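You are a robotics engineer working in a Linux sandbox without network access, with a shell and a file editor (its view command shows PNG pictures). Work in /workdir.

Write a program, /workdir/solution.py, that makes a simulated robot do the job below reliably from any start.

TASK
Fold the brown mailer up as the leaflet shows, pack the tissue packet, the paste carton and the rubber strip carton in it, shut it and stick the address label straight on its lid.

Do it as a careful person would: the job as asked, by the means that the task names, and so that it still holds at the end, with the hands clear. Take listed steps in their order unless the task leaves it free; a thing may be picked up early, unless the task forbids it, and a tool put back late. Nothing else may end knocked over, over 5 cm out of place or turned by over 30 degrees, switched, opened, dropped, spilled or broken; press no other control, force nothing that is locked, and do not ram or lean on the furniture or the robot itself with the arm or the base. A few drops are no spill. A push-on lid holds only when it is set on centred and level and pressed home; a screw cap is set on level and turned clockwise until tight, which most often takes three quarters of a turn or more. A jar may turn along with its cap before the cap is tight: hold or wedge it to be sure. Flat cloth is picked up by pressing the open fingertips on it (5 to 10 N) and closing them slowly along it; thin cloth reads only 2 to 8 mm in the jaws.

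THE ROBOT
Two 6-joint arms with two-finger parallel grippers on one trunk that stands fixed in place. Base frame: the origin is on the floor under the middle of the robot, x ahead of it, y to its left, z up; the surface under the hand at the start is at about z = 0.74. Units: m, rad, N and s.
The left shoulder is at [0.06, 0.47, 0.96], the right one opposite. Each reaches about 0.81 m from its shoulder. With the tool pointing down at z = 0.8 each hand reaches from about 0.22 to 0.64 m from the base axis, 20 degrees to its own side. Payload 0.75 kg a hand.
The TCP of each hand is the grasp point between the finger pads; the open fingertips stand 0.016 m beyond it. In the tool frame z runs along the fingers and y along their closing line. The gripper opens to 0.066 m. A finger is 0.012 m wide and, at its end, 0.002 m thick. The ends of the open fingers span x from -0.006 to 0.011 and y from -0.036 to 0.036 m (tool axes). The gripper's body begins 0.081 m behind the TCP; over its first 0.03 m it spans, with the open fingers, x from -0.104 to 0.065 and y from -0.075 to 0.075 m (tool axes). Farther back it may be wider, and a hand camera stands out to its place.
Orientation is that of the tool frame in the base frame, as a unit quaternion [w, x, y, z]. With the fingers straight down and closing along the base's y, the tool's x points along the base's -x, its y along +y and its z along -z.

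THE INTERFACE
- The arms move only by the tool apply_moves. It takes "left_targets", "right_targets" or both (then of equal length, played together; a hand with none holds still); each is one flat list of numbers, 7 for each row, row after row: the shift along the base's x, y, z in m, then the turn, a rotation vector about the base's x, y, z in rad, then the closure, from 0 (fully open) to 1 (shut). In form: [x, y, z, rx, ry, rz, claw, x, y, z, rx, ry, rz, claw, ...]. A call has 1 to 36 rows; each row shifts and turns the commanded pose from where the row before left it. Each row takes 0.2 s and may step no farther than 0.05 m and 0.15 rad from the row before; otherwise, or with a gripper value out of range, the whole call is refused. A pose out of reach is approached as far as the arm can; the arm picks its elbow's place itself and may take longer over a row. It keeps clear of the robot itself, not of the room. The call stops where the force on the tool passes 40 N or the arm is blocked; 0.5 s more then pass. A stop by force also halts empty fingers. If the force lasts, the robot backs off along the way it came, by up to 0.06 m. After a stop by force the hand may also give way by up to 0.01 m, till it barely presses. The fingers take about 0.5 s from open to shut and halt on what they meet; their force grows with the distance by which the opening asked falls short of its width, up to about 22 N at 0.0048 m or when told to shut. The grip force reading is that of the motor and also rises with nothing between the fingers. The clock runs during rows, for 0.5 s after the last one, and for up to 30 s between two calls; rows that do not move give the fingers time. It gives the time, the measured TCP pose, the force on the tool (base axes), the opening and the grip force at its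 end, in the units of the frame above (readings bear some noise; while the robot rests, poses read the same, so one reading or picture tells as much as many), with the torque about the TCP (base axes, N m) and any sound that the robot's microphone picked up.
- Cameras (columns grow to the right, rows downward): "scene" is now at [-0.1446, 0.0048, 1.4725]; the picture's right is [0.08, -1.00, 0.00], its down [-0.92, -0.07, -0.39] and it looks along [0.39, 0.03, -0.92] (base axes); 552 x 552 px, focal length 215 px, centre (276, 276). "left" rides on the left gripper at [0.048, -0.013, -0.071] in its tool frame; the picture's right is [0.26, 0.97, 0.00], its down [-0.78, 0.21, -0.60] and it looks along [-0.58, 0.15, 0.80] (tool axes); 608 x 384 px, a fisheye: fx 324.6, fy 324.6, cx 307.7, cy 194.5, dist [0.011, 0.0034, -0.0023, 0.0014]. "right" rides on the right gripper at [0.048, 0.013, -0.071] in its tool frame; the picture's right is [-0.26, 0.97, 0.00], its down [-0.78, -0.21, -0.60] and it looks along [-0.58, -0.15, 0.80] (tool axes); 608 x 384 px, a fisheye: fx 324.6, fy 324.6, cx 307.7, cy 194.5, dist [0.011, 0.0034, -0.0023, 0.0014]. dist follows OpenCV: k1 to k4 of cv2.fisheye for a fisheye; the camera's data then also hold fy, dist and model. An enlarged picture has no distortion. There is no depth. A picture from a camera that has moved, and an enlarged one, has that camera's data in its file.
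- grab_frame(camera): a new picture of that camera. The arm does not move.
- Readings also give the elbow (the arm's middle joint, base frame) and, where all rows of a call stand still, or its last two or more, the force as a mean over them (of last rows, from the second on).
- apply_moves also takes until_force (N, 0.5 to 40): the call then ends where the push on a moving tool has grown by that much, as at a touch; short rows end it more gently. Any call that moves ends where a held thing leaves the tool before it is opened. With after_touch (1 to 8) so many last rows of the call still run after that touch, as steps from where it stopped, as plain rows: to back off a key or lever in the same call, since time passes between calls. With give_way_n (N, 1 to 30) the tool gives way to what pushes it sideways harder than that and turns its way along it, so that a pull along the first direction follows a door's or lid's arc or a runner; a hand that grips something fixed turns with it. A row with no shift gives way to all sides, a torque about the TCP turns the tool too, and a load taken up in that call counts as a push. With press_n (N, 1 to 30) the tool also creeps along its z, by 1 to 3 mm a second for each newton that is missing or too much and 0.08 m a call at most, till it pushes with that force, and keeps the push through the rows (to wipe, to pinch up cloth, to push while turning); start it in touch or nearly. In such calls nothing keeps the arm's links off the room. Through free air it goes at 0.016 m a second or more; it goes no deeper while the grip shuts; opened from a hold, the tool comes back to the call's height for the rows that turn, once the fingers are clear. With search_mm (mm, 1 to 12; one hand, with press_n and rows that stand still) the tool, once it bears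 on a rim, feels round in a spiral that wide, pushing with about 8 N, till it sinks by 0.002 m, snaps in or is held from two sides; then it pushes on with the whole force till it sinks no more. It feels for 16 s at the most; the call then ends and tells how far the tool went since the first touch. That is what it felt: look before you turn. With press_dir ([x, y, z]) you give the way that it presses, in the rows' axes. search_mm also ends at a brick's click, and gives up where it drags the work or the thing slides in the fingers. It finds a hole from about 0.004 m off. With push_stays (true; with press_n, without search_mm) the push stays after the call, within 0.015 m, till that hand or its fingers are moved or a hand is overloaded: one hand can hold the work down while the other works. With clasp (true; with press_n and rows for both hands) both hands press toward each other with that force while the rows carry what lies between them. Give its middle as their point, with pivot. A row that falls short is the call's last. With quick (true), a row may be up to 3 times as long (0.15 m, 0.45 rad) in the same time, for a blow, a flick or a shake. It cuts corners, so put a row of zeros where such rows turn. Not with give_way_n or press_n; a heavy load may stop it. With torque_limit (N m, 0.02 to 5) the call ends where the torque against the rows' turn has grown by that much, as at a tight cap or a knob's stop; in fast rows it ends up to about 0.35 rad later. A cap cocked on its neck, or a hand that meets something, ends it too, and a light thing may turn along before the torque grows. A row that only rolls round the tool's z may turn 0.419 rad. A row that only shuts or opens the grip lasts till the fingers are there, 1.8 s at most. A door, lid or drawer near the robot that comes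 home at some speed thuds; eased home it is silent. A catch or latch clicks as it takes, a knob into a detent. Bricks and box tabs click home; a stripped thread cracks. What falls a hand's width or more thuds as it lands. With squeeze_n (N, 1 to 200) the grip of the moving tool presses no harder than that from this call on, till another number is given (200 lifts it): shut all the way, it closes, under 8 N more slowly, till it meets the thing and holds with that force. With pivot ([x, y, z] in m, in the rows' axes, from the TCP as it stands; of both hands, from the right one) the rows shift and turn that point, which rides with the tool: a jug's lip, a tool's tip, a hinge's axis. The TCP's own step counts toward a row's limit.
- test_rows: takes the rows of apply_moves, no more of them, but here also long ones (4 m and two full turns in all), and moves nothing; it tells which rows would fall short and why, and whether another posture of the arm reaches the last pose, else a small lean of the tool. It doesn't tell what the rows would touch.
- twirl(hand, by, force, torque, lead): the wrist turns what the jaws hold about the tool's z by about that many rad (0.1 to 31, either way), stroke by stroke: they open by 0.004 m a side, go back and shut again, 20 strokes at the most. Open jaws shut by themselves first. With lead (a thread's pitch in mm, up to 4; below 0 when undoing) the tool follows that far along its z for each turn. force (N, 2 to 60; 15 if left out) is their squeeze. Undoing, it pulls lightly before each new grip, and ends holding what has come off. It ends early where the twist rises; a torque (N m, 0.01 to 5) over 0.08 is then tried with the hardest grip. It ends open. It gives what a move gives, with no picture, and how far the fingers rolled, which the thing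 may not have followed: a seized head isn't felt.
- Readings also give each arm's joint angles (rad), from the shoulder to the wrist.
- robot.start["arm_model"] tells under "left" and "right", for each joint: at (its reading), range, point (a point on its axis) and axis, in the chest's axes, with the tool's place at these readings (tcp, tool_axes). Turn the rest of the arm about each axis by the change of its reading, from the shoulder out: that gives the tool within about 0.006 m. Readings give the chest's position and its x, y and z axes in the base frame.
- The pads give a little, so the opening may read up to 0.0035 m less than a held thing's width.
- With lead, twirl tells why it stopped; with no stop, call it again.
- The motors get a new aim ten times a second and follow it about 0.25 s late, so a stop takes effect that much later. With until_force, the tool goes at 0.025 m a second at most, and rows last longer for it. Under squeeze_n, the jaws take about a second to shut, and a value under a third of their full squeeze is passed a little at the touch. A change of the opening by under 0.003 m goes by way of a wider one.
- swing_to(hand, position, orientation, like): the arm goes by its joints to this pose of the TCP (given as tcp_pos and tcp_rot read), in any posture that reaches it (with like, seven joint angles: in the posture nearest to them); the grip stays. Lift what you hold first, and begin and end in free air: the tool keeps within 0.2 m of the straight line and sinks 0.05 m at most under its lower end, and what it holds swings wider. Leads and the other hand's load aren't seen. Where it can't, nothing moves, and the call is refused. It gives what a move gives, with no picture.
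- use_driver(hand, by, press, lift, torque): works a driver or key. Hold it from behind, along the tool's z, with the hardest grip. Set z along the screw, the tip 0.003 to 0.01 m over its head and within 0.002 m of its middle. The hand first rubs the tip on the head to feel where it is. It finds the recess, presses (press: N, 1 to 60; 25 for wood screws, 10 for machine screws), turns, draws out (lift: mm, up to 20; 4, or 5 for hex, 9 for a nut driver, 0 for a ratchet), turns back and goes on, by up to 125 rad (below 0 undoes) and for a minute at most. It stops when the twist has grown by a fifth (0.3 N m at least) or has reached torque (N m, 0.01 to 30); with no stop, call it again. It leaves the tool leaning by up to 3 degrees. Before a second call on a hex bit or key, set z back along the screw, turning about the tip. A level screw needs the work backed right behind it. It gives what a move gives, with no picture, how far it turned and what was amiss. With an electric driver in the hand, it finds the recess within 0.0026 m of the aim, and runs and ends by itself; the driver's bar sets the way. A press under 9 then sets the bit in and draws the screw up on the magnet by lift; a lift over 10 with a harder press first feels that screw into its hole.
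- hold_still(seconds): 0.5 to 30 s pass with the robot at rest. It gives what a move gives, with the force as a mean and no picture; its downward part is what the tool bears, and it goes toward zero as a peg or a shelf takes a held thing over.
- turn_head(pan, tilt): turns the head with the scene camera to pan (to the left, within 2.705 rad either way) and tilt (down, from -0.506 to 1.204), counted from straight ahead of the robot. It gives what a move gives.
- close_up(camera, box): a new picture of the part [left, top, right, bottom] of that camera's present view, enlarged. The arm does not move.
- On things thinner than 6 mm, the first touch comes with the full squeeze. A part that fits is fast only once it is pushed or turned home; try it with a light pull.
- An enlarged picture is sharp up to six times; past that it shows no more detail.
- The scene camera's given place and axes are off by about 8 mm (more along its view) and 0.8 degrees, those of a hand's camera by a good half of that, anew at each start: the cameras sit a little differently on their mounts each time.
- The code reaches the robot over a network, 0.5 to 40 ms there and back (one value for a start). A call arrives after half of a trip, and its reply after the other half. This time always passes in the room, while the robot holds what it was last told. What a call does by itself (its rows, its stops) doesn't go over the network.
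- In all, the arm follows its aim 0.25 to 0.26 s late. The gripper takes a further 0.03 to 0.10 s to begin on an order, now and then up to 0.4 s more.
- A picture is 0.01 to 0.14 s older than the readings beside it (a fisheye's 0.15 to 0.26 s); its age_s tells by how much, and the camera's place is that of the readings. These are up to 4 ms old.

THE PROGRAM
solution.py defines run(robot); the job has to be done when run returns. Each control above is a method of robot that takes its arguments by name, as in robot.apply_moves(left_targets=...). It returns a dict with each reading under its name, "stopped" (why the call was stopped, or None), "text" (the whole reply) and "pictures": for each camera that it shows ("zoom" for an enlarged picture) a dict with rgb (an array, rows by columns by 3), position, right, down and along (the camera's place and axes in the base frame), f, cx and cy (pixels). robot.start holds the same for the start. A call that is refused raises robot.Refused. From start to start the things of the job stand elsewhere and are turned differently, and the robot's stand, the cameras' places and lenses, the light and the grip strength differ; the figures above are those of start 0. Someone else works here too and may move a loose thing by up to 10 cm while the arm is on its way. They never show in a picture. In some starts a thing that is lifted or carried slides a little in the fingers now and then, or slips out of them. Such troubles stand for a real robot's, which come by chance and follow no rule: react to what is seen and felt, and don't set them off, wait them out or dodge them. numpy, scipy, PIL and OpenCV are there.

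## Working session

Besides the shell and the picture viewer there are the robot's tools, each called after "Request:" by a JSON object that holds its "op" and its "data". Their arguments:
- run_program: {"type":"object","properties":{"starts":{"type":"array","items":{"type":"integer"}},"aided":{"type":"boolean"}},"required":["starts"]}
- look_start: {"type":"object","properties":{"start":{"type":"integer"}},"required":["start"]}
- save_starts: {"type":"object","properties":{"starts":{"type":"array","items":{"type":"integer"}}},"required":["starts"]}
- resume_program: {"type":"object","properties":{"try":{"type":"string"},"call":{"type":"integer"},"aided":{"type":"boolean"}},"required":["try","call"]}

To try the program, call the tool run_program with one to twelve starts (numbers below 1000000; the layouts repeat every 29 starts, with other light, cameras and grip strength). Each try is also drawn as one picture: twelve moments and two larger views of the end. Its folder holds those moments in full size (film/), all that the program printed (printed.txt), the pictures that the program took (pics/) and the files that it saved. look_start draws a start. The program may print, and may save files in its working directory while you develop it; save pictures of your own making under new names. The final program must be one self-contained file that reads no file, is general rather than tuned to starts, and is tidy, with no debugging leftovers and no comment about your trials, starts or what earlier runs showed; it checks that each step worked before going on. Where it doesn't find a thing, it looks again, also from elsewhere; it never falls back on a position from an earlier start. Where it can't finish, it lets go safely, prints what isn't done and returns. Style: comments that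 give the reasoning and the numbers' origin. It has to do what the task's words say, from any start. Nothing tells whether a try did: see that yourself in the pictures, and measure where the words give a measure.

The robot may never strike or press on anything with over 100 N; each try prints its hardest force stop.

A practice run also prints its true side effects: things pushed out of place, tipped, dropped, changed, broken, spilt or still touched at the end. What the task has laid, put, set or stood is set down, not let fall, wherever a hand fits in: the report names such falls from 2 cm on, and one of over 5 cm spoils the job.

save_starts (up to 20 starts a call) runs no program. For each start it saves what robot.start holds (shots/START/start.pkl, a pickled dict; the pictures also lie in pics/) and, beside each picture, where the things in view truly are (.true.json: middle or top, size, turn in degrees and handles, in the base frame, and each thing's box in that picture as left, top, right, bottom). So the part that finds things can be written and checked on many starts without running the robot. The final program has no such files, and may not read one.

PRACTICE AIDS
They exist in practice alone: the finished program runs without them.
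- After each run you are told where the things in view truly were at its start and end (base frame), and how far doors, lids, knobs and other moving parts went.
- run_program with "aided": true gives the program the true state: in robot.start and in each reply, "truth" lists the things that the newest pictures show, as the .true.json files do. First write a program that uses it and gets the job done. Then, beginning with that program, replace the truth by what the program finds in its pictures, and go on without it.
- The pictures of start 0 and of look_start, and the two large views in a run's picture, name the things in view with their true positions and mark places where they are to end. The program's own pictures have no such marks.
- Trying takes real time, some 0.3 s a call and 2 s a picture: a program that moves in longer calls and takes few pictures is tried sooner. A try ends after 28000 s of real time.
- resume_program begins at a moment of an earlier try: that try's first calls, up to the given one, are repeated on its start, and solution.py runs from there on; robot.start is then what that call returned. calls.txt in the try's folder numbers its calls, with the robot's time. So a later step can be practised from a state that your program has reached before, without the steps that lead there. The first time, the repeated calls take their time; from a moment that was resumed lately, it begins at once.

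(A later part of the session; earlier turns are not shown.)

Request:
{"op": "run_program", "data": {"starts": [2,16,9,12,13,19,21,22,24,25,29,47], "aided": true}}

```text
start 2: the program ran to its end; ended at 1236 s after 446 calls; force stops 1, the hardest at 40 N; side effects: none; picture: runs/095_start2/film.png
truly, at the start (base frame, m): brown mailer middle [0.398, -0.025, 0.75], turned -90.0 degrees; tissue packet middle [0.637, 0.312, 0.757], turned 42.0 degrees; brown mailer inside top [0.402, -0.025, 0.752], turned -90.0 degrees; paste carton middle [0.532, 0.34, 0.758], turned 124.0 degrees; rubber strip carton middle [0.403, 0.332, 0.757], turned -1.0 degrees; address label middle [0.47, -0.345, 0.824], turned -90.0 degrees; brown mailer front wall middle [0.322, -0.025, 0.75], turned to 0.0 degrees (shut 90.0, open 0.0); brown mailer right front ear middle [0.323, -0.135, 0.75], turned to -0.0 degrees (shut 90.0, open 0.0); brown mailer right outer wall middle [0.398, -0.148, 0.75], turned to 0.0 degrees (shut 90.0, open 0.0); brown mailer back wall middle [0.475, -0.025, 0.75], turned to -0.0 degrees (shut 90.0, open 0.0); brown mailer right wall top middle [0.398, -0.18, 0.75], turned to -0.0 degrees (shut 90.0, open 0.0); packing board middle [0.47, -0.025, 0.744], turned -90.0 degrees; brown mailer left front ear middle [0.323, 0.085, 0.75], turned to -0.0 degrees (shut 90.0, open 0.0); brown mailer right back ear middle [0.473, -0.135, 0.75], turned to 0.0 degrees (shut 90.0, open 0.0); brown mailer left outer wall middle [0.398, 0.098, 0.75], turned to 0.0 degrees (shut 90.0, open 0.0); brown mailer right inner wall middle [0.398, -0.211, 0.75], turned to -0.0 degrees (shut 90.0, open 0.0)
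truly, at the end (base frame, m): brown mailer middle [0.382, 0.016, 0.75], turned -94.0 degrees; rubber strip carton middle [0.365, -0.03, 0.76], turned 87.0 degrees; address label middle [0.382, -0.005, 0.809], turned -94.0 degrees; label feeder middle [0.531, -0.345, 0.786], turned -90.0 degrees; bare wing panel middle [0.439, -0.645, 0.753], turned 90.0 degrees; brown mailer left wall top middle [0.388, 0.106, 0.809], turned to 85.2 degrees (shut 90.0, open 0.0); brown mailer left front ear middle [0.358, 0.108, 0.78], turned to 89.3 degrees (shut 90.0, open 0.0); brown mailer left outer wall middle [0.388, 0.109, 0.78], turned to 89.5 degrees (shut 90.0, open 0.0); brown mailer left inner wall middle [0.388, 0.102, 0.781], turned to 94.0 degrees (shut 90.0, open 0.0); brown mailer right wall top middle [0.377, -0.074, 0.809], turned to 85.8 degrees (shut 90.0, open 0.0); bare tail panel middle [0.44, -0.72, 0.753], turned -90.0 degrees; brown mailer left lid wing middle [0.389, 0.096, 0.785], turned to 94.5 degrees (shut 90.0, open 0.0); brown mailer right front ear middle [0.347, -0.072, 0.78], turned to 89.4 degrees (shut 90.0, open 0.0); brown mailer right outer wall middle [0.377, -0.077, 0.78], turned to 89.5 degrees (shut 90.0, open 0.0); brown mailer right inner wall middle [0.377, -0.07, 0.781], turned to 93.5 degrees (shut 90.0, open 0.0); brown mailer right lid wing middle [0.379, -0.064, 0.785], turned to 94.3 degrees (shut 90.0, open 0.0)
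truly, parts that move: brown mailer front wall turns from 90 (shut) to 0 (open) degrees: 0 at the start, 0 to 144.8 on the way, 84.5 at the end; brown mailer right front ear turns from 90 (shut) to 0 (open) degrees: -0 at the start, -10.7 to 157 on the way, 89.4 at the end; brown mailer right outer wall turns from 90 (shut) to 0 (open) degrees: 0 at the start, -0.8 to 90.5 on the way, 89.5 at the end; brown mailer back wall turns from 90 (shut) to 0 (open) degrees: -0 at the start, -0.1 to 143.2 on the way, 91.3 at the end; brown mailer right wall top turns from 90 (shut) to 0 (open) degrees: -0 at the start, -0 to 86.7 on the way, 85.8 at the end; brown mailer left front ear turns from 90 (shut) to 0 (open) degrees: -0 at the start, -23.9 to 156.9 on the way, 89.3 at the end; brown mailer right back ear turns from 90 (shut) to 0 (open) degrees: 0 at the start, -14.8 to 156.5 on the way, 89.4 at the end; brown mailer left outer wall turns from 90 (shut) to 0 (open) degrees: 0 at the start, 0 to 90.5 on the way, 89.5 at the end
blank [397.9 -27] [8, 8] [79, 80]
 L39  (397 -27 -0)  
<aside 45> L67 rw=12 (398 -26 -0)  
 L92 B=82 (385 -26 -1)  
<back 94> L116 F=87 B=72 (390 -26 -0)  
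<walls 118> L122 rfe=-12 rbe=-8/-2 (390 -26 -0)  
 L133 lfe=95 rbe=-16/-1 (389 -27 -0)  
 L144 B=68 lbe=90 rbe=-1 (391 -27 -1)  
 L151  (391 -26 -1)  
 L162 rfe=93 (391 -26 -1)  
 L175 rbe=91 rw=18 (392 -26 -1)  
<ears 177> L194 F=91 lo=47 (397 -30 -0)  
 L200 B=84 rw=-3 (397 -28 -0)  
   STOP 206 row 7 (right hand): the force on the to [1 -2 18] [3 2 3]
     in ['seat_tab', 'fold_side'] l[7 89 23] w9 F[2 -6 0]
folding the first side wall: stopped in row 7 (right hand): the force on the tool passed its limit at 40 N
 L213 F=87 lbe=108 lt=77/53 li=33 (397 -28 0)  
 L218 li=37 (397 -28 0)  
 L224 lt=70 (393 -28 2)  
   STOP 231 row 25 (left hand): the held thing left
     in ['roll_side', 'fold_side'] l[3 86 19] w12 F[6 -14 -6]
 (click 235) L240 lo=89 rfe=93/75 (395 -29 -1)  
<left 242> L257 ro=46 (395 18 1)  
 (click 268) L276 F=92 ro=89 (371 14 0)  
<right 278> L298  (372 14 0)  
 L319 F=86 (370 15 0)  
 L339  (369 15 0)  
   t[31.4 0.2]91/0 p[-1.4 29.3]91/0 r[-14.8 -45.6]90/0
<packed 343> L360 Tk=53 lw=95 (376 12 1)  
 L376 rw=94 (375 15 -1)  
<flaps 378> L392 B=90 Lid=89 Tk=89 (381 17 -4)  
   F=86 B=90 lw=94 lp[3 57] box[0 -1 1]
<shut 396>   white z94 [-1 -18.2] -1.5
 L441  (382 14 -4)  
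   white z61 [-0.2 -21.2] -0.7
   F=84 lw=94 rw=94 lp[1 57] box[0 0 0]
<label 446>The mailer is folded, packed, shut and labelled.

start 16: the program ran to its end; ended at 1202 s after 425 calls; force stops 0; side effects: none; picture: runs/095_start16/film.png
truly, at the start (base frame, m): brown mailer middle [0.383, -0.099, 0.75], turned -90.0 degrees; tissue packet middle [0.603, 0.106, 0.757], turned 106.0 degrees; brown mailer inside top [0.387, -0.099, 0.752], turned -90.0 degrees; paste carton middle [0.572, 0.222, 0.758], turned 50.0 degrees; rubber strip carton middle [0.315, 0.228, 0.757], turned -164.0 degrees; address label middle [0.457, -0.419, 0.824], turned -90.0 degrees; brown mailer left inner wall middle [0.382, 0.087, 0.75], turned to -0.0 degrees (shut 90.0, open 0.0); brown mailer left wall top middle [0.382, 0.056, 0.75], turned to -0.0 degrees (shut 90.0, open 0.0); brown mailer left outer wall middle [0.383, 0.024, 0.75], turned to 0.0 degrees (shut 90.0, open 0.0); brown mailer left front ear middle [0.308, 0.011, 0.75], turned to -0.0 degrees (shut 90.0, open 0.0); brown mailer front wall middle [0.307, -0.099, 0.75], turned to 0.0 degrees (shut 90.0, open 0.0); brown mailer left back ear middle [0.458, 0.012, 0.75], turned to 0.0 degrees (shut 90.0, open 0.0); brown mailer right front ear middle [0.309, -0.21, 0.75], turned to -0.0 degrees (shut 90.0, open 0.0); brown mailer right outer wall middle [0.384, -0.221, 0.75], turned to 0.0 degrees (shut 90.0, open 0.0); brown mailer right wall top middle [0.384, -0.254, 0.75], turned to -0.0 degrees (shut 90.0, open 0.0); brown mailer back wall middle [0.46, -0.099, 0.75], turned to -0.0 degrees (shut 90.0, open 0.0)
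truly, at the end (base frame, m): brown mailer middle [0.371, 0.02, 0.75], turned -88.0 degrees; tissue packet middle [0.4, 0.02, 0.76], turned -89.0 degrees; brown mailer inside top [0.375, 0.021, 0.752], turned -88.0 degrees; paste carton middle [0.371, 0.051, 0.761], turned 91.0 degrees; rubber strip carton middle [0.355, -0.025, 0.76], turned -87.0 degrees; address label middle [0.372, -0.002, 0.808], turned -89.0 degrees; label feeder middle [0.518, -0.418, 0.786], turned -90.0 degrees; brown mailer left wall top middle [0.368, 0.111, 0.809], turned to 80.5 degrees (shut 90.0, open 0.0); bare wing panel middle [0.439, -0.695, 0.753], turned 90.0 degrees; brown mailer left front ear middle [0.34, 0.11, 0.779], turned to 89.4 degrees (shut 90.0, open 0.0); brown mailer left outer wall middle [0.368, 0.114, 0.78], turned to 89.6 degrees (shut 90.0, open 0.0); brown mailer left inner wall middle [0.369, 0.107, 0.781], turned to 98.7 degrees (shut 90.0, open 0.0); brown mailer left lid wing middle [0.37, 0.101, 0.785], turned to 94.5 degrees (shut 90.0, open 0.0); brown mailer left back ear middle [0.395, 0.111, 0.777], turned to 89.4 degrees (shut 90.0, open 0.0); brown mailer right wall top middle [0.374, -0.07, 0.809], turned to 86.4 degrees (shut 90.0, open 0.0); brown mailer right front ear middle [0.345, -0.07, 0.779], turned to 89.4 degrees (shut 90.0, open 0.0)
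truly, parts that move: brown mailer left inner wall turns from 90 (shut) to 0 (open) degrees: -0 at the start, -0 to 110.8 on the way, 98.7 at the end; brown mailer left wall top turns from 90 (shut) to 0 (open) degrees: -0 at the start, -0 to 80.8 on the way, 80.5 at the end; brown mailer left outer wall turns from 90 (shut) to 0 (open) degrees: 0 at the start, 0 to 90.5 on the way, 89.6 at the end; brown mailer left front ear turns from 90 (shut) to 0 (open) degrees: -0 at the start, -34.3 to 157.7 on the way, 89.4 at the end; brown mailer front wall turns from 90 (shut) to 0 (open) degrees: 0 at the start, 0 to 148.3 on the way, 87.6 at the end; brown mailer left back ear turns from 90 (shut) to 0 (open) degrees: 0 at the start, -6.6 to 158.7 on the way, 89.4 at the end; brown mailer right front ear turns from 90 (shut) to 0 (open) degrees: -0 at the start, -16.7 to 154 on the way, 89.4 at the end; brown mailer right outer wall turns from 90 (shut) to 0 (open) degrees: 0 at the start, 0 to 90.4 on the way, 89.5 at the end
blank [385 -100.6] [8, 8] [80, 80]
 L39  (385 -100 -0)  
 L60  (385 -100 -0)  
<aside 66> L86 rw=13 (385 -99 0)  
 L108 B=85 (380 -99 1)  
<back 110> L129 F=89 B=73 lfe=-19 rfe=-17 (382 -98 0)  
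<walls 131> L137  (383 -98 0)  
 L148 lfe=94 (383 -98 0)  
 L160 B=67 lbe=93 (383 -98 0)  
 L166 F=94 (392 -99 -0)  
 L176 rfe=91 (393 -102 -0)  
 L189 F=89 B=78 rbe=85 rw=18 (399 -100 2)  
<ears 191> L204 lo=48 (396 -82 -1)  
 L209 B=86 rw=-3 (395 -81 -0)  
 (click 218) L223 lo=89 (395 -80 -0)  
<left 225> L239 rfe=86 ro=48 (396 16 -0)  
 (click 247) L254 ro=89 (369 17 0)  
<right 256> L273  (369 17 0)  
 L291  (364 19 2)  
packing the goods: the rubber strip carton isn't where it was
 L302  (364 19 2)  
    END CLEARANCE 305 left -0.015
 L317  (364 18 2)  
   t[30.3 -1.4]89/0 p[2.2 29.5]89/0 r[-16 -45]91/0
<packed 321> L339 Tk=53 lw=95 (369 17 4)  
 L354 rw=96 (368 17 3)  
<flaps 356> L371 B=90 Lid=89 Tk=89 (372 19 1)  
   F=88 B=92 lw=95 lp[1 57] box[0 0 0]
<shut 375>   white z94 [2.7 -18.4] -1.4
 L420  (373 19 1)  
   white z61 [-0.7 -22.7] -0.9
   F=89 B=91 lw=94 lp[3 57] box[0 0 1]
<label 425>The mailer is folded, packed, shut and labelled.

start 9: the program ran to its end; ended at 834 s after 314 calls; force stops 2, the hardest at 40 N; side effects: none; picture: runs/095_start9/film.png
truly, at the start (base frame, m): brown mailer middle [0.398, -0.025, 0.75], turned -90.0 degrees; tissue packet middle [0.606, 0.363, 0.757], turned 77.0 degrees; brown mailer inside top [0.402, -0.025, 0.752], turned -90.0 degrees; paste carton middle [0.418, 0.252, 0.758], turned -56.0 degrees; rubber strip carton middle [0.303, 0.256, 0.757], turned -172.0 degrees; address label middle [0.47, -0.345, 0.824], turned -90.0 degrees; brown mailer right front ear middle [0.323, -0.135, 0.75], turned to -0.0 degrees (shut 90.0, open 0.0); brown mailer front wall middle [0.322, -0.025, 0.75], turned to 0.0 degrees (shut 90.0, open 0.0); brown mailer left inner wall middle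 [0.398, 0.161, 0.75], turned to -0.0 degrees (shut 90.0, open 0.0); brown mailer right outer wall middle [0.398, -0.148, 0.75], turned to 0.0 degrees (shut 90.0, open 0.0); brown mailer left wall top middle [0.398, 0.13, 0.75], turned to -0.0 degrees (shut 90.0, open 0.0); brown mailer right wall top middle [0.398, -0.18, 0.75], turned to -0.0 degrees (shut 90.0, open 0.0); brown mailer right inner wall middle [0.398, -0.211, 0.75], turned to -0.0 degrees (shut 90.0, open 0.0); brown mailer left front ear middle [0.323, 0.085, 0.75], turned to -0.0 degrees (shut 90.0, open 0.0); brown mailer left outer wall middle [0.398, 0.098, 0.75], turned to 0.0 degrees (shut 90.0, open 0.0); brown mailer right back ear middle [0.473, -0.135, 0.75], turned to 0.0 degrees (shut 90.0, open 0.0)
truly, at the end (base frame, m): brown mailer middle [0.377, 0.087, 0.751], turned -110.0 degrees; tissue packet middle [0.606, 0.363, 0.757], turned 76.0 degrees; brown mailer inside top [0.381, 0.086, 0.752], turned -110.0 degrees; paste carton middle [0.483, 0.257, 0.758], turned 1.0 degrees; rubber strip carton middle [0.303, 0.256, 0.757], turned -172.0 degrees; address label middle [0.471, -0.345, 0.824], turned -90.0 degrees; brown mailer left front ear middle [0.348, 0.202, 0.778], turned to -67.5 degrees (shut 90.0, open 0.0); brown mailer left wall top middle [0.408, 0.172, 0.808], turned to 94.9 degrees (shut 90.0, open 0.0); brown mailer left lid wing middle [0.463, 0.166, 0.854], turned to -1.7 degrees (shut 90.0, open 0.0); label feeder middle [0.531, -0.345, 0.786], turned -90.0 degrees; brown mailer left outer wall middle [0.409, 0.175, 0.78], turned to 89.4 degrees (shut 90.0, open 0.0); bare wing panel middle [0.439, -0.645, 0.753], turned 90.0 degrees; brown mailer left inner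 wall middle [0.407, 0.168, 0.78], turned to 84.4 degrees (shut 90.0, open 0.0); brown mailer left back ear middle [0.435, 0.162, 0.779], turned to 89.3 degrees (shut 90.0, open 0.0); brown mailer front wall middle [0.332, 0.103, 0.779], turned to 89.3 degrees (shut 90.0, open 0.0); brown mailer tuck flap middle [0.431, 0.068, 0.925], turned to 1.3 degrees (shut 90.0, open 0.0)
truly, parts that move: brown mailer right front ear turns from 90 (shut) to 0 (open) degrees: -0 at the start, -19.8 to 156.7 on the way, 91.6 at the end; brown mailer front wall turns from 90 (shut) to 0 (open) degrees: 0 at the start, 0 to 149.7 on the way, 89.3 at the end; brown mailer left inner wall turns from 90 (shut) to 0 (open) degrees: -0 at the start, -0 to 109.2 on the way, 84.4 at the end; brown mailer right outer wall turns from 90 (shut) to 0 (open) degrees: 0 at the start, 0 to 0.8 on the way, -0 at the end; brown mailer left wall top turns from 90 (shut) to 0 (open) degrees: -0 at the start, -0 to 98.4 on the way, 94.9 at the end; brown mailer right wall top turns from 90 (shut) to 0 (open) degrees: -0 at the start, -0 to -0 on the way, -0 at the end; brown mailer right inner wall turns from 90 (shut) to 0 (open) degrees: -0 at the start, -0 to 0.1 on the way, 0.1 at the end; brown mailer left front ear turns from 90 (shut) to 0 (open) degrees: -0 at the start, -73.6 to 0.1 on the way, -67.5 at the end
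blank [399.6 -20] [8, 8] [80, 80]
 L39  (400 -20 1)  
moving the goods out of the way: the paste carton isn't where it was
 L51  (400 -20 1)  
 L68  (400 -20 1)  
<aside 74> L96 rw=14 (402 -20 1)  
 L121 B=87 (401 -21 1)  
<back 123> L145 F=90 B=75 lfe=91 rfe=-21 (407 -28 1)  
<walls 147> L154  (393 -24 1)  
 L165 B=70 lbe=92 (395 -19 1)  
 L170 lfe=92/-31 (393 -20 0)  
 L180 lfe=92/-31 rfe=93 (393 -20 0)  
 L194 B=77 rbe=89 rw=19 (395 -19 2)  
<ears 196> L210 lo=44 (397 -23 -0)  
 L215 B=88 rw=-3 (397 -21 0)  
   STOP 220 row 12 (left hand): the force on the to [-10 9 3] [-1 2 5]
     in ['roll_side', 'fold_side'] l[1 70 68] w47 F[-1 2 5]
folding the first side wall: stopped in row 12 (left hand): the force on the tool passed its limit at 40 N
 L227 lo=50 lt=38 (398 -21 -1)  
 L232  (398 -21 -0)  
   STOP 237 row 15 (left hand): the force on the to [-12 12 10] [-2 -3 5]
     in ['roll_side', 'fold_side'] l[-1 60 66] w45 F[-2 -3 5]
folding the first side wall: stopped in row 15 (left hand): the force on the tool passed its limit at 40 N
 L244 lt=51 (399 -22 -0)  
 L250  (399 -21 -0)  
 (click 260) L265 lo=89 (396 -20 1)  
<left 267>   UNSETTLED 271 l at[-48 48 44] e0[-3.2 -7 3.3] e[-2.4 -8.5 3.2]
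folding the second side wall: a hand met something on its way
 L275  (386 6 -6)  
   UNSETTLED 280 l at[-48 48 44] e0[1.9 -8 3.9] e[-1.1 -6.9 4.7]
folding the second side wall: a hand met something on its way
 L285  (383 27 -9)  
   UNSETTLED 290 l at[-48 48 44] e0[1.1 -6.3 5] e[-1.9 -5.1 2.9]
folding the second side wall: a hand met something on its way
 L294  (385 46 -10)  
   UNSETTLED 299 l at[-48 48 44] e0[0.9 -8.1 3.8] e[-0.6 -4.2 5.4]
folding the second side wall: a hand met something on its way
 L303  (388 63 -9)  
   UNSETTLED 308 l at[-48 48 44] e0[4.9 -6.8 5.4] e[3.3 -6.1 5.9]
folding the second side wall: a hand met something on its way
 L312  (378 91 -19)  
Gave up: folding the second side wall didn't succeed. Not done: folding the second side wall; packing the goods; folding the lid's tuck and wings; shutting the lid; sticking the label on

start 12: the program ran to its end; ended at 1182 s after 438 calls; force stops 0; side effects: none; picture: runs/095_start12/film.png
truly, at the start (base frame, m): brown mailer middle [0.398, -0.025, 0.75], turned -90.0 degrees; tissue packet middle [0.578, 0.297, 0.757], turned 11.0 degrees; brown mailer inside top [0.402, -0.025, 0.752], turned -90.0 degrees; paste carton middle [0.448, 0.395, 0.758], turned 84.0 degrees; rubber strip carton middle [0.537, 0.204, 0.757], turned 20.0 degrees; address label middle [0.471, -0.345, 0.824], turned -90.0 degrees; brown mailer front wall middle [0.322, -0.025, 0.75], turned to 0.0 degrees (shut 90.0, open 0.0); brown mailer right front ear middle [0.323, -0.135, 0.75], turned to -0.0 degrees (shut 90.0, open 0.0); brown mailer left front ear middle [0.323, 0.086, 0.75], turned to -0.0 degrees (shut 90.0, open 0.0); brown mailer right outer wall middle [0.398, -0.147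, 0.75], turned to 0.0 degrees (shut 90.0, open 0.0); brown mailer right wall top middle [0.398, -0.18, 0.75], turned to -0.0 degrees (shut 90.0, open 0.0); brown mailer left inner wall middle [0.398, 0.161, 0.75], turned to -0.0 degrees (shut 90.0, open 0.0); brown mailer left wall top middle [0.398, 0.13, 0.75], turned to -0.0 degrees (shut 90.0, open 0.0); brown mailer left outer wall middle [0.398, 0.098, 0.75], turned to 0.0 degrees (shut 90.0, open 0.0); brown mailer back wall middle [0.475, -0.025, 0.75], turned to -0.0 degrees (shut 90.0, open 0.0); brown mailer right inner wall middle [0.398, -0.211, 0.75], turned to -0.0 degrees (shut 90.0, open 0.0)
truly, at the end (base frame, m): brown mailer middle [0.374, 0.021, 0.75], turned -91.0 degrees; rubber strip carton middle [0.357, -0.024, 0.76], turned 89.0 degrees; address label middle [0.378, 0.0, 0.809], turned -90.0 degrees; label feeder middle [0.531, -0.344, 0.786], turned -90.0 degrees; bare wing panel middle [0.44, -0.645, 0.753], turned 90.0 degrees; brown mailer left wall top middle [0.375, 0.112, 0.809], turned to 81.9 degrees (shut 90.0, open 0.0); brown mailer left front ear middle [0.344, 0.112, 0.78], turned to 89.3 degrees (shut 90.0, open 0.0); brown mailer left outer wall middle [0.375, 0.115, 0.78], turned to 89.6 degrees (shut 90.0, open 0.0); brown mailer left inner wall middle [0.375, 0.108, 0.781], turned to 97.3 degrees (shut 90.0, open 0.0); brown mailer left lid wing middle [0.376, 0.101, 0.785], turned to 95.5 degrees (shut 90.0, open 0.0); bare tail panel middle [0.44, -0.72, 0.753], turned -90.0 degrees; brown mailer right wall top middle [0.373, -0.069, 0.809], turned to 88.2 degrees (shut 90.0, open 0.0); brown mailer right front ear middle [0.342, -0.068, 0.78], turned to 89.4 degrees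 (shut 90.0, open 0.0); brown mailer right outer wall middle [0.373, -0.072, 0.78], turned to 89.5 degrees (shut 90.0, open 0.0); brown mailer right inner wall middle [0.373, -0.065, 0.781], turned to 91.1 degrees (shut 90.0, open 0.0); brown mailer right lid wing middle [0.374, -0.059, 0.785], turned to 94.8 degrees (shut 90.0, open 0.0)
truly, parts that move: brown mailer front wall turns from 90 (shut) to 0 (open) degrees: 0 at the start, 0 to 146.9 on the way, 83.2 at the end; brown mailer right front ear turns from 90 (shut) to 0 (open) degrees: -0 at the start, -13.5 to 155.9 on the way, 89.4 at the end; brown mailer left front ear turns from 90 (shut) to 0 (open) degrees: -0 at the start, -27.9 to 157.1 on the way, 89.3 at the end; brown mailer right outer wall turns from 90 (shut) to 0 (open) degrees: 0 at the start, -6.8 to 90.5 on the way, 89.5 at the end; brown mailer right wall top turns from 90 (shut) to 0 (open) degrees: -0 at the start, -0 to 88.2 on the way, 88.2 at the end; brown mailer left inner wall turns from 90 (shut) to 0 (open) degrees: -0 at the start, -0 to 109.4 on the way, 97.3 at the end; brown mailer left wall top turns from 90 (shut) to 0 (open) degrees: -0 at the start, -0 to 81.9 on the way, 81.9 at the end; brown mailer left outer wall turns from 90 (shut) to 0 (open) degrees: 0 at the start, 0 to 90.5 on the way, 89.6 at the end
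blank [400.3 -30.5] [8, 7] [80, 80]
 L39  (400 -30 -0)  
 L59  (400 -30 -0)  
<aside 65> L86 rw=17 (401 -31 0)  
 L110 B=86 (395 -32 1)  
<back 112> L134 F=88 B=75 lfe=-15 rfe=-14 (398 -31 1)  
<walls 136> L140  (394 -31 1)  
 L151 lfe=94 (394 -31 1)  
 L163 B=70 lbe=93 (394 -31 1)  
 L168  (394 -31 0)  
 L179 rfe=92 (394 -30 0)  
 L191 B=77 rbe=88 (396 -31 1)  
<ears 193> L208 lo=48 (396 -32 0)  
 L213 B=87 lfe=83 rw=-2 (396 -31 1)  
 (click 220) L225 lo=89 (396 -31 -0)  
<left 227> L242 rfe=97 ro=47 (395 17 0)  
 (click 249) L257 ro=89 (370 14 -0)  
<right 259> L281  (371 13 -0)  
 L304  (369 13 -0)  
 L324  (369 13 -0)  
   t[29.9 2.3]91/0 p[-1.2 27.2]91/0 r[-14.9 -45.9]90/0
<packed 328> L346 Tk=50 lw=96 (372 14 2)  
 L362 rw=95 (372 15 1)  
<flaps 364> L379 Lid=88 Tk=90 (376 16 -1)  
   F=83 B=91 lw=96 lp[2 57] box[1 0 1]
<shut 383>   white z94 [0.8 -16] -2.4
 L433  (376 16 -1)  
   white z61 [3.6 -21.7] 0.0
   F=82 lw=96 rw=95 lp[2 57] box[0 -1 0]
<label 438>The mailer is folded, packed, shut and labelled.

start 13: the program ran to its end; ended at 421 s after 211 calls; force stops 3, the hardest at 46 N; side effects: none; picture: runs/095_start13/film.png
truly, at the start (base frame, m): brown mailer middle [0.341, -0.026, 0.75], turned -90.0 degrees; tissue packet middle [0.413, 0.273, 0.757], turned 120.0 degrees; brown mailer inside top [0.345, -0.026, 0.752], turned -90.0 degrees; paste carton middle [0.302, 0.379, 0.758], turned -155.0 degrees; rubber strip carton middle [0.531, 0.151, 0.757], turned -98.0 degrees; address label middle [0.411, -0.346, 0.824], turned -90.0 degrees; brown mailer right outer wall middle [0.34, -0.148, 0.75], turned to 0.0 degrees (shut 90.0, open 0.0); brown mailer right back ear middle [0.415, -0.137, 0.75], turned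 to 0.0 degrees (shut 90.0, open 0.0); brown mailer right wall top middle [0.339, -0.181, 0.75], turned to -0.0 degrees (shut 90.0, open 0.0); brown mailer right front ear middle [0.265, -0.136, 0.75], turned to -0.0 degrees (shut 90.0, open 0.0); brown mailer back wall middle [0.417, -0.026, 0.75], turned to -0.0 degrees (shut 90.0, open 0.0); brown mailer front wall middle [0.264, -0.025, 0.75], turned to 0.0 degrees (shut 90.0, open 0.0); packing board middle [0.413, -0.026, 0.744], turned -90.0 degrees; brown mailer right inner wall middle [0.339, -0.212, 0.75], turned to -0.0 degrees (shut 90.0, open 0.0); brown mailer left inner wall middle [0.342, 0.16, 0.75], turned to -0.0 degrees (shut 90.0, open 0.0); brown mailer left wall top middle [0.342, 0.129, 0.75], turned to -0.0 degrees (shut 90.0, open 0.0)
truly, at the end (base frame, m): brown mailer middle [0.351, -0.07, 0.751], turned -90.0 degrees; tissue packet middle [0.432, 0.254, 0.757], turned 180.0 degrees; brown mailer inside top [0.355, -0.07, 0.752], turned -90.0 degrees; paste carton middle [0.302, 0.38, 0.758], turned -155.0 degrees; rubber strip carton middle [0.546, 0.27, 0.757], turned -91.0 degrees; address label middle [0.411, -0.346, 0.824], turned -90.0 degrees; label feeder middle [0.471, -0.347, 0.786], turned -90.0 degrees; brown mailer right inner wall middle [0.35, -0.257, 0.751], turned to 0.0 degrees (shut 90.0, open 0.0); brown mailer right wall top middle [0.35, -0.225, 0.751], turned to 0.0 degrees (shut 90.0, open 0.0); bare wing panel middle [0.389, -0.645, 0.753], turned 90.0 degrees; brown mailer right front ear middle [0.275, -0.18, 0.751], turned to 0.0 degrees (shut 90.0, open 0.0); brown mailer right outer wall middle [0.35, -0.193, 0.751], turned to -0.0 degrees (shut 90.0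, open 0.0); brown mailer right back ear middle [0.425, -0.181, 0.751], turned to 0.1 degrees (shut 90.0, open 0.0); brown mailer left inner wall middle [0.352, 0.116, 0.751], turned to 0.0 degrees (shut 90.0, open 0.0); bare tail panel middle [0.39, -0.72, 0.753], turned -90.0 degrees; brown mailer right lid wing middle [0.502, -0.172, 0.759], turned to 22.5 degrees (shut 90.0, open 0.0)
truly, parts that move: brown mailer right outer wall turns from 90 (shut) to 0 (open) degrees: 0 at the start, 0 to 0 on the way, -0 at the end; brown mailer right back ear turns from 90 (shut) to 0 (open) degrees: 0 at the start, 0 to 0.1 on the way, 0.1 at the end; brown mailer right wall top turns from 90 (shut) to 0 (open) degrees: -0 at the start, -0 to -0 on the way, 0 at the end; brown mailer right front ear turns from 90 (shut) to 0 (open) degrees: -0 at the start, -0 to -0 on the way, 0 at the end; brown mailer back wall turns from 90 (shut) to 0 (open) degrees: -0 at the start, -0.2 to 0.1 on the way, 0.1 at the end; brown mailer front wall turns from 90 (shut) to 0 (open) degrees: 0 at the start, 0 to 0.3 on the way, 0.3 at the end; brown mailer right inner wall turns from 90 (shut) to 0 (open) degrees: -0 at the start, -0 to -0 on the way, 0 at the end; brown mailer left inner wall turns from 90 (shut) to 0 (open) degrees: -0 at the start, -0 to -0 on the way, 0 at the end
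blank [343.7 -31.6] [7, 6] [80, 80]
 L39  (343 -31 -1)  
   STOP 53 row 3 (left hand): the force on the too [-3 3 36] [0 0 2]
     in ['move_thing', 'set_aside'] l[76 295 15] w54 F[-12 9 37]
moving the goods out of the way: stopped in row 3 (left hand): the force on the tool passed its limit at 40 N
 L58  (343 -31 -1)  
 L84  (343 -31 -1)  
 L109  (343 -31 -1)  
<aside 115> L136 rfe=7/0 (345 -32 -1)  
   UNSETTLED 141 l at[-10 58 11.5] e0[-9.9 -20.2 8.2] e[1.4 -1.5 5.6]
folding the back wall up: a hand met something on its way
 L145  (344 -42 -0)  
   UNSETTLED 150 l at[140 45 10.7] e0[-6.9 -17 6.1] e[0.5 -2.9 5.8]
folding the back wall up: a hand met something on its way
 L154 rfe=8/0 (345 -46 -1)  
   UNSETTLED 159 l at[140 45 10.7] e0[-7.1 -18.2 6.3] e[-1.1 -3.3 4.3]
folding the back wall up: a hand met something on its way
 L163 rfe=6/0 (345 -50 -1)  
   STOP 165 row 23 (left hand): the force on the to [11 -1 2] [10 -12 -3]
     in ['hold', 'crease_wing', 'turn_back_up'] l[138 71 4] w0 F[10 -12 -3]
folding the back wall up: stopped in row 23 (left hand): the force on the tool passed its limit at 40 N
 L170 rfe=7/0 (345 -50 -1)  
 L194 rfe=7/0 rw=20 (347 -51 -1)  
    END CLEARANCE 200 right -0.014
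   STOP 201 row 27 (right hand): the force on the t [5 0 -1] [-6 0 2]
     in ['wedge_under', 'raise_back', 'turn_back_up'] r[159 -130 76] w60 F[-6 0 2]
folding the back wall up: stopped in row 27 (right hand): the force on the tool passed its limit at 46 N
 L208 rfe=8/0 (353 -76 -1)  
Gave up: folding the back wall up didn't succeed. Not done: folding the back wall up; folding the front wall up; folding the left ears in; folding the right ears in; folding the first side wall; folding the second side wall; packing the goods; folding the lid's tuck and wings; shutting the lid; sticking the label on

start 19: the program ran to its end; ended at 1215 s after 440 calls; force stops 0; side effects: none; picture: runs/095_start19/film.png
truly, at the start (base frame, m): brown mailer middle [0.337, -0.043, 0.75], turned -89.0 degrees; tissue packet middle [0.477, 0.376, 0.757], turned -168.0 degrees; brown mailer inside top [0.341, -0.043, 0.752], turned -89.0 degrees; paste carton middle [0.328, 0.265, 0.758], turned -174.0 degrees; rubber strip carton middle [0.532, 0.159, 0.757], turned 165.0 degrees; address label middle [0.414, -0.362, 0.824], turned -89.0 degrees; brown mailer right outer wall middle [0.339, -0.166, 0.75], turned to 0.0 degrees (shut 90.0, open 0.0); brown mailer right wall top middle [0.339, -0.198, 0.75], turned to -0.0 degrees (shut 90.0, open 0.0); brown mailer right front ear middle [0.264, -0.155, 0.75], turned to -0.0 degrees (shut 90.0, open 0.0); brown mailer right back ear middle [0.414, -0.153, 0.75], turned to 0.0 degrees (shut 90.0, open 0.0); brown mailer right inner wall middle [0.34, -0.229, 0.75], turned to -0.0 degrees (shut 90.0, open 0.0); brown mailer front wall middle [0.261, -0.044, 0.75], turned to 0.0 degrees (shut 90.0,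 open 0.0); brown mailer back wall middle [0.414, -0.042, 0.75], turned to -0.0 degrees (shut 90.0, open 0.0); packing board middle [0.409, -0.042, 0.744], turned -89.0 degrees; brown mailer right lid wing middle [0.49, -0.144, 0.75], turned to 0.0 degrees (shut 90.0, open 0.0); brown mailer lid middle [0.489, -0.041, 0.75], turned to -0.0 degrees (shut 90.0, open 0.0)
truly, at the end (base frame, m): brown mailer middle [0.371, 0.011, 0.75], turned -94.0 degrees; rubber strip carton middle [0.35, -0.034, 0.76], turned -93.0 degrees; address label middle [0.373, -0.01, 0.809], turned -94.0 degrees; label feeder middle [0.475, -0.361, 0.786], turned -89.0 degrees; bare wing panel middle [0.389, -0.645, 0.753], turned 90.0 degrees; bare tail panel middle [0.39, -0.72, 0.753], turned -90.0 degrees; brown mailer left wall top middle [0.377, 0.101, 0.809], turned to 82.3 degrees (shut 90.0, open 0.0); brown mailer left front ear middle [0.347, 0.103, 0.78], turned to 89.4 degrees (shut 90.0, open 0.0); brown mailer left outer wall middle [0.377, 0.104, 0.78], turned to 89.6 degrees (shut 90.0, open 0.0); brown mailer left inner wall middle [0.377, 0.097, 0.781], turned to 96.9 degrees (shut 90.0, open 0.0); brown mailer left lid wing middle [0.378, 0.091, 0.785], turned to 94.1 degrees (shut 90.0, open 0.0); brown mailer right wall top middle [0.364, -0.079, 0.809], turned to 85.5 degrees (shut 90.0, open 0.0); brown mailer left back ear middle [0.403, 0.099, 0.777], turned to 89.4 degrees (shut 90.0, open 0.0); brown mailer right front ear middle [0.334, -0.077, 0.78], turned to 89.4 degrees (shut 90.0, open 0.0); brown mailer right outer wall middle [0.364, -0.083, 0.78], turned to 89.5 degrees (shut 90.0, open 0.0); brown mailer right inner wall middle [0.364, -0.075, 0.781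], turned to 93.8 degrees (shut 90.0, open 0.0)
truly, parts that move: brown mailer right outer wall turns from 90 (shut) to 0 (open) degrees: 0 at the start, -0.1 to 90.5 on the way, 89.5 at the end; brown mailer right wall top turns from 90 (shut) to 0 (open) degrees: -0 at the start, -0 to 85.5 on the way, 85.5 at the end; brown mailer right front ear turns from 90 (shut) to 0 (open) degrees: -0 at the start, -9.3 to 156.1 on the way, 89.4 at the end; brown mailer right back ear turns from 90 (shut) to 0 (open) degrees: 0 at the start, -23.2 to 149 on the way, 89.4 at the end; brown mailer right inner wall turns from 90 (shut) to 0 (open) degrees: -0 at the start, -0 to 108.1 on the way, 93.8 at the end; brown mailer front wall turns from 90 (shut) to 0 (open) degrees: 0 at the start, 0 to 144 on the way, 84 at the end; brown mailer back wall turns from 90 (shut) to 0 (open) degrees: -0 at the start, -0 to 146.2 on the way, 91.3 at the end; brown mailer right lid wing turns from 90 (shut) to 0 (open) degrees: 0 at the start, -2.5 to 162.3 on the way, 95 at the end
blank [336.8 -43.3] [8, 8] [80, 80]
 L39  (337 -43 1)  
 L63  (337 -43 1)  
<aside 69> L92 rw=15 (339 -42 1)  
 L112 B=46 (387 -43 -2)  
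 L127 B=86 (385 -45 -2)  
<back 129> L150 F=86 B=75 (388 -44 -2)  
<walls 152> L156  (390 -46 -2)  
 L166 lfe=93 (391 -46 -2)  
 L178 B=69 lbe=93 (391 -45 -2)  
 L183 F=91 (389 -45 -2)  
 L194 rfe=93 (390 -46 -2)  
 L207 F=86 B=78 rbe=88 (394 -44 -1)  
<ears 209> L225 F=92 lfe=97 lo=46 rbe=92 (395 -48 0)  
 L230 B=86 rw=-0 (395 -47 1)  
 (click 237) L242 lo=89 rbe=88 (396 -46 -0)  
<left 244> L258 ro=48 (397 17 0)  
   STOP 263 row 32 (right hand): the held thing lef
     in ['roll_side', 'fold_side'] r[5 -90 20] w12 F[3 9 -1]
 (click 267) L274 ro=89 (369 15 -0)  
<right 276> L295  (370 15 0)  
 L315 F=85 (369 15 0)  
 L333  (369 15 0)  
   t[31.5 -1.6]90/0 p[-0.4 27.6]90/0 r[-16.7 -45.4]90/0
<packed 337> L357 Tk=51 lw=95 (373 14 2)  
 L371 rw=95 (375 15 1)  
<flaps 373> L387 B=91 Lid=89 Tk=89 lw=96/94 (369 12 -5)  
   F=83 B=92 lw=94 lp[2 57] box[1 0 0]
<shut 391>   white z94 [-1.6 -17.5] -1.8
 L435 lw=96/94 (369 11 -4)  
   white z61 [2.7 -20.7] -0.6
   F=84 B=91 lw=94 lp[1 57] box[1 0 0]
<label 440>The mailer is folded, packed, shut and labelled.

start 21: the program ran to its end; ended at 1262 s after 468 calls; force stops 2, the hardest at 45 N; side effects: none; picture: runs/095_start21/film.png
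truly, at the start (base frame, m): brown mailer middle [0.345, -0.03, 0.75], turned -90.0 degrees; tissue packet middle [0.484, 0.399, 0.757], turned 36.0 degrees; brown mailer inside top [0.349, -0.03, 0.752], turned -90.0 degrees; paste carton middle [0.35, 0.373, 0.758], turned 174.0 degrees; rubber strip carton middle [0.54, 0.191, 0.757], turned 76.0 degrees; address label middle [0.42, -0.35, 0.824], turned -90.0 degrees; brown mailer back wall middle [0.422, -0.03, 0.75], turned to -0.0 degrees (shut 90.0, open 0.0); brown mailer front wall middle [0.269, -0.031, 0.75], turned to 0.0 degrees (shut 90.0, open 0.0); packing board middle [0.417, -0.03, 0.744], turned -90.0 degrees; brown mailer right outer wall middle [0.346, -0.153, 0.75], turned to 0.0 degrees (shut 90.0, open 0.0); brown mailer right back ear middle [0.421, -0.14, 0.75], turned to 0.0 degrees (shut 90.0, open 0.0); brown mailer right front ear middle [0.271, -0.141, 0.75], turned to -0.0 degrees (shut 90.0, open 0.0); brown mailer right wall top middle [0.346, -0.185, 0.75], turned to -0.0 degrees (shut 90.0, open 0.0); brown mailer left outer wall middle [0.345, 0.092, 0.75], turned to 0.0 degrees (shut 90.0, open 0.0); brown mailer left back ear middle [0.42, 0.081, 0.75], turned to 0.0 degrees (shut 90.0, open 0.0); brown mailer lid middle [0.497, -0.029, 0.75], turned to -0.0 degrees (shut 90.0, open 0.0)
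truly, at the end (base frame, m): brown mailer middle [0.363, 0.022, 0.75], turned -89.0 degrees; tissue packet middle [0.393, 0.022, 0.76], turned -89.0 degrees; brown mailer inside top [0.367, 0.022, 0.752], turned -89.0 degrees; paste carton middle [0.364, 0.053, 0.761], turned -88.0 degrees; rubber strip carton middle [0.359, -0.022, 0.76], turned 91.0 degrees; address label middle [0.421, -0.35, 0.824], turned -90.0 degrees; label feeder middle [0.481, -0.35, 0.786], turned -90.0 degrees; bare wing panel middle [0.389, -0.645, 0.753], turned 90.0 degrees; brown mailer left lid wing middle [0.399, 0.123, 0.854], turned to 27.3 degrees (shut 90.0, open 0.0); bare tail panel middle [0.39, -0.72, 0.753], turned -90.0 degrees; brown mailer left wall top middle [0.362, 0.112, 0.809], turned to 82.2 degrees (shut 90.0, open 0.0); brown mailer left outer wall middle [0.362, 0.115, 0.78], turned to 89.6 degrees (shut 90.0, open 0.0); brown mailer left inner wall middle [0.362, 0.108, 0.781], turned to 97.1 degrees (shut 90.0, open 0.0); brown mailer left back ear middle [0.388, 0.112, 0.778], turned to 89.4 degrees (shut 90.0, open 0.0); brown mailer right lid wing middle [0.412, -0.08, 0.854], turned to -3.1 degrees (shut 90.0, open 0.0); brown mailer right wall top middle [0.365, -0.068, 0.809], turned to 81.3 degrees (shut 90.0, open 0.0)
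truly, parts that move: brown mailer back wall turns from 90 (shut) to 0 (open) degrees: -0 at the start, -0 to 142.1 on the way, 90.8 at the end; brown mailer front wall turns from 90 (shut) to 0 (open) degrees: 0 at the start, 0 to 145.2 on the way, 90.8 at the end; brown mailer right outer wall turns from 90 (shut) to 0 (open) degrees: 0 at the start, -4 to 90.4 on the way, 89.6 at the end; brown mailer right back ear turns from 90 (shut) to 0 (open) degrees: 0 at the start, -12.4 to 149.9 on the way, 89.4 at the end; brown mailer right front ear turns from 90 (shut) to 0 (open) degrees: -0 at the start, -11.5 to 154.8 on the way, 89.4 at the end; brown mailer right wall top turns from 90 (shut) to 0 (open) degrees: -0 at the start, -0 to 81.3 on the way, 81.3 at the end; brown mailer left outer wall turns from 90 (shut) to 0 (open) degrees: 0 at the start, 0 to 90.5 on the way, 89.6 at the end; brown mailer left back ear turns from 90 (shut) to 0 (open) degrees: 0 at the start, -1.2 to 145.9 on the way, 89.4 at the end
blank [348.2 -33.4] [8, 8] [79, 80]
 L39  (348 -33 -0)  
 L61  (348 -33 -0)  
<aside 67> L91  (349 -33 0)  
 L114 B=46 rw=11/18 (389 -31 -5)  
 L130 B=82 rw=13 (374 -31 -4)  
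<back 132> L156 F=87 B=72 rfe=-13 (378 -31 -3)  
<walls 158> L165 F=93 lfe=-13 (390 -34 -2)  
 L176 lfe=92 (392 -34 -2)  
 L188 F=87 lbe=86 (396 -36 -4)  
 L195 F=94 (391 -33 -2)  
 L205 rfe=92 (392 -36 -3)  
   STOP 207 row 32 (right hand): the force on the t [12 0 1] [-2 0 0]
     in ['fold_ear', 'fold_ears'] r[114 -133 57] w0 F[-2 0 0]
folding the right ears in: stopped in row 32 (right hand): the force on the tool passed its limit at 45 N
 L214 F=87 (395 -38 -3)  
 L221 F=94 (391 -35 -2)  
 L235 F=87 rbe=88 rw=31 (397 -37 -2)  
<ears 237> L254 lfe=87 lo=49 (397 -35 -0)  
 L259 B=83 rw=-3 (397 -33 0)  
   STOP 263 row 31 (left hand): the held thing left
     in ['roll_side', 'fold_side'] l[6 88 21] w13 F[9 -13 -5]
 (click 267) L272 lo=89 (398 -34 -1)  
<left 274> L290 ro=45 (398 18 0)  
 L295 B=91 (398 17 -0)  
   STOP 302 row 7 (left hand): the force on the too [0 1 17] [2 -2 1]
     in ['seat_tab', 'fold_side'] r[14 -88 26] w9 F[2 7 0]
folding the second side wall: stopped in row 7 (left hand): the force on the tool passed its limit at 40 N
 L309 rfe=81 rbe=82 ro=89 rt=88 ri=104 (402 18 -2)  
 L314  (402 18 -1)  
 (click 324) L331 F=91 (370 13 -0)  
<right 333> L352  (370 12 0)  
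 L378 F=84 (367 13 0)  
 L400 B=87 (367 13 1)  
   t[30.1 -0.7]89/0 p[0.4 29.6]89/0 r[-15.3 -46.2]90/0
<packed 404> L423 B=91 Tk=41 lw=28 (363 16 11)  
   UNSETTLED 428 r at[-49.7 -48 44] e0[-4.3 -6.6 1.8] e[-6.5 -1.5 -0.4]
folding the lid's tuck and wings: a hand met something on its way
 L432  (374 22 13)  
 L444 F=92 (366 18 1)  
   UNSETTLED 449 r at[25.6 -60 174.5] e0[23.4 -11.9 4.7] e[5.9 -3.4 -9.9]
folding the lid's tuck and wings: a hand met something on its way
 L453 Tk=46 (377 33 6)  
 L465  (366 18 1)  
Gave up: folding the lid's tuck and wings didn't succeed. Not done: folding the lid's tuck and wings; shutting the lid; sticking the label on

start 22: the program ran to its end; ended at 1173 s after 423 calls; force stops 0; side effects: none; picture: runs/095_start22/film.png
truly, at the start (base frame, m): brown mailer middle [0.398, -0.025, 0.75], turned -90.0 degrees; tissue packet middle [0.344, 0.299, 0.757], turned -121.0 degrees; brown mailer inside top [0.402, -0.025, 0.752], turned -90.0 degrees; paste carton middle [0.589, 0.367, 0.758], turned -53.0 degrees; rubber strip carton middle [0.599, 0.175, 0.757], turned -54.0 degrees; address label middle [0.47, -0.345, 0.824], turned -90.0 degrees; brown mailer right front ear middle [0.323, -0.135, 0.75], turned to -0.0 degrees (shut 90.0, open 0.0); brown mailer right outer wall middle [0.398, -0.148, 0.75], turned to 0.0 degrees (shut 90.0, open 0.0); brown mailer front wall middle [0.322, -0.025, 0.75], turned to 0.0 degrees (shut 90.0, open 0.0); brown mailer right wall top middle [0.398, -0.18, 0.75], turned to -0.0 degrees (shut 90.0, open 0.0); brown mailer right inner wall middle [0.398, -0.211, 0.75], turned to -0.0 degrees (shut 90.0, open 0.0); brown mailer right back ear middle [0.473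, -0.135, 0.75], turned to 0.0 degrees (shut 90.0, open 0.0); brown mailer back wall middle [0.475, -0.025, 0.75], turned to -0.0 degrees (shut 90.0, open 0.0); packing board middle [0.47, -0.025, 0.744], turned -90.0 degrees; brown mailer left front ear middle [0.323, 0.085, 0.75], turned to -0.0 degrees (shut 90.0, open 0.0); brown mailer left inner wall middle [0.398, 0.161, 0.75], turned to -0.0 degrees (shut 90.0, open 0.0)
truly, at the end (base frame, m): brown mailer middle [0.366, 0.004, 0.75], turned -94.0 degrees; rubber strip carton middle [0.349, -0.041, 0.76], turned 86.0 degrees; address label middle [0.364, -0.017, 0.808], turned -94.0 degrees; label feeder middle [0.531, -0.345, 0.786], turned -90.0 degrees; bare wing panel middle [0.439, -0.645, 0.753], turned 90.0 degrees; brown mailer left wall top middle [0.373, 0.094, 0.809], turned to 80.7 degrees (shut 90.0, open 0.0); brown mailer left front ear middle [0.344, 0.097, 0.779], turned to 89.4 degrees (shut 90.0, open 0.0); bare tail panel middle [0.44, -0.72, 0.753], turned -90.0 degrees; brown mailer left outer wall middle [0.373, 0.098, 0.78], turned to 89.6 degrees (shut 90.0, open 0.0); brown mailer right wall top middle [0.359, -0.085, 0.809], turned to 87.4 degrees (shut 90.0, open 0.0); brown mailer left inner wall middle [0.373, 0.091, 0.781], turned to 98.5 degrees (shut 90.0, open 0.0); brown mailer left lid wing middle [0.374, 0.085, 0.785], turned to 93.8 degrees (shut 90.0, open 0.0); brown mailer right outer wall middle [0.358, -0.089, 0.78], turned to 89.5 degrees (shut 90.0, open 0.0); brown mailer right front ear middle [0.33, -0.083, 0.779], turned to 89.4 degrees (shut 90.0, open 0.0); brown mailer left back ear middle [0.399, 0.092, 0.777], turned to 89.4 degrees (shut 90.0, open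 0.0); brown mailer right inner wall middle [0.359, -0.082, 0.781], turned to 91.9 degrees (shut 90.0, open 0.0)
truly, parts that move: brown mailer right front ear turns from 90 (shut) to 0 (open) degrees: -0 at the start, -9.3 to 156.5 on the way, 89.4 at the end; brown mailer right outer wall turns from 90 (shut) to 0 (open) degrees: 0 at the start, -1.3 to 90.4 on the way, 89.5 at the end; brown mailer front wall turns from 90 (shut) to 0 (open) degrees: 0 at the start, 0 to 144.1 on the way, 86.9 at the end; brown mailer right wall top turns from 90 (shut) to 0 (open) degrees: -0 at the start, -0 to 87.4 on the way, 87.4 at the end; brown mailer right inner wall turns from 90 (shut) to 0 (open) degrees: -0 at the start, -0 to 100.9 on the way, 91.9 at the end; brown mailer right back ear turns from 90 (shut) to 0 (open) degrees: 0 at the start, -24.3 to 148 on the way, 89.4 at the end; brown mailer back wall turns from 90 (shut) to 0 (open) degrees: -0 at the start, -0 to 146.6 on the way, 91.3 at the end; brown mailer left front ear turns from 90 (shut) to 0 (open) degrees: -0 at the start, -21.9 to 156.4 on the way, 89.4 at the end
blank [401 -25.3] [8, 8] [80, 80]
 L39  (401 -25 1)  
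 L59  (400 -25 1)  
<aside 65> L87 rfe=7/-0 rw=13 (401 -24 1)  
 L112 B=86 (401 -25 0)  
<back 114> L138 F=87 B=74 (404 -24 0)  
<walls 140> L144  (404 -25 1)  
 L154 lfe=96 (405 -25 0)  
 L165 B=70 lbe=92 (405 -25 0)  
 L170 lfe=98/92 (404 -25 -0)  
 L181 lfe=98/92 rfe=93 (404 -25 0)  
 L194 B=77 rbe=87 rw=18 (406 -24 1)  
<ears 196> L212 F=92 lo=48 (395 -28 -0)  
 L217 B=87 rw=-4 (395 -27 -0)  
 (click 224) L229 lo=89 (396 -26 -0)  
<left 231> L245 rfe=97 ro=47 (397 18 0)  
   STOP 250 row 32 (right hand): the held thing lef
     in ['roll_side', 'fold_side'] r[5 -89 20] w12 F[5 11 -3]
 (click 253) L260 ro=89 (368 11 -0)  
<right 262> L279  (369 11 -0)  
 L295  (369 11 -0)  
 L314  (369 10 0)  
   t[31.5 -1.6]89/0 p[1.5 29.4]90/0 r[-13.7 -45.5]89/0
<packed 318> L336 Tk=52 lw=94 (372 7 1)  
 L351 rw=95 (371 7 0)  
<flaps 353> L369 F=88 Lid=91 Tk=88 (367 5 -3)  
   F=87 lw=94 lp[1 57] box[1 1 -1]
<shut 373>   white z94 [4.1 -15.5] -0.9
 L418  (368 3 -4)  
   white z61 [-0.5 -20.7] 0.8
   F=88 B=91 lw=94 lp[2 57] box[1 1 0]
<label 423>The mailer is folded, packed, shut and labelled.

start 24: the program ran to its end; ended at 1247 s after 452 calls; force stops 0; side effects: none; picture: runs/095_start24/film.png
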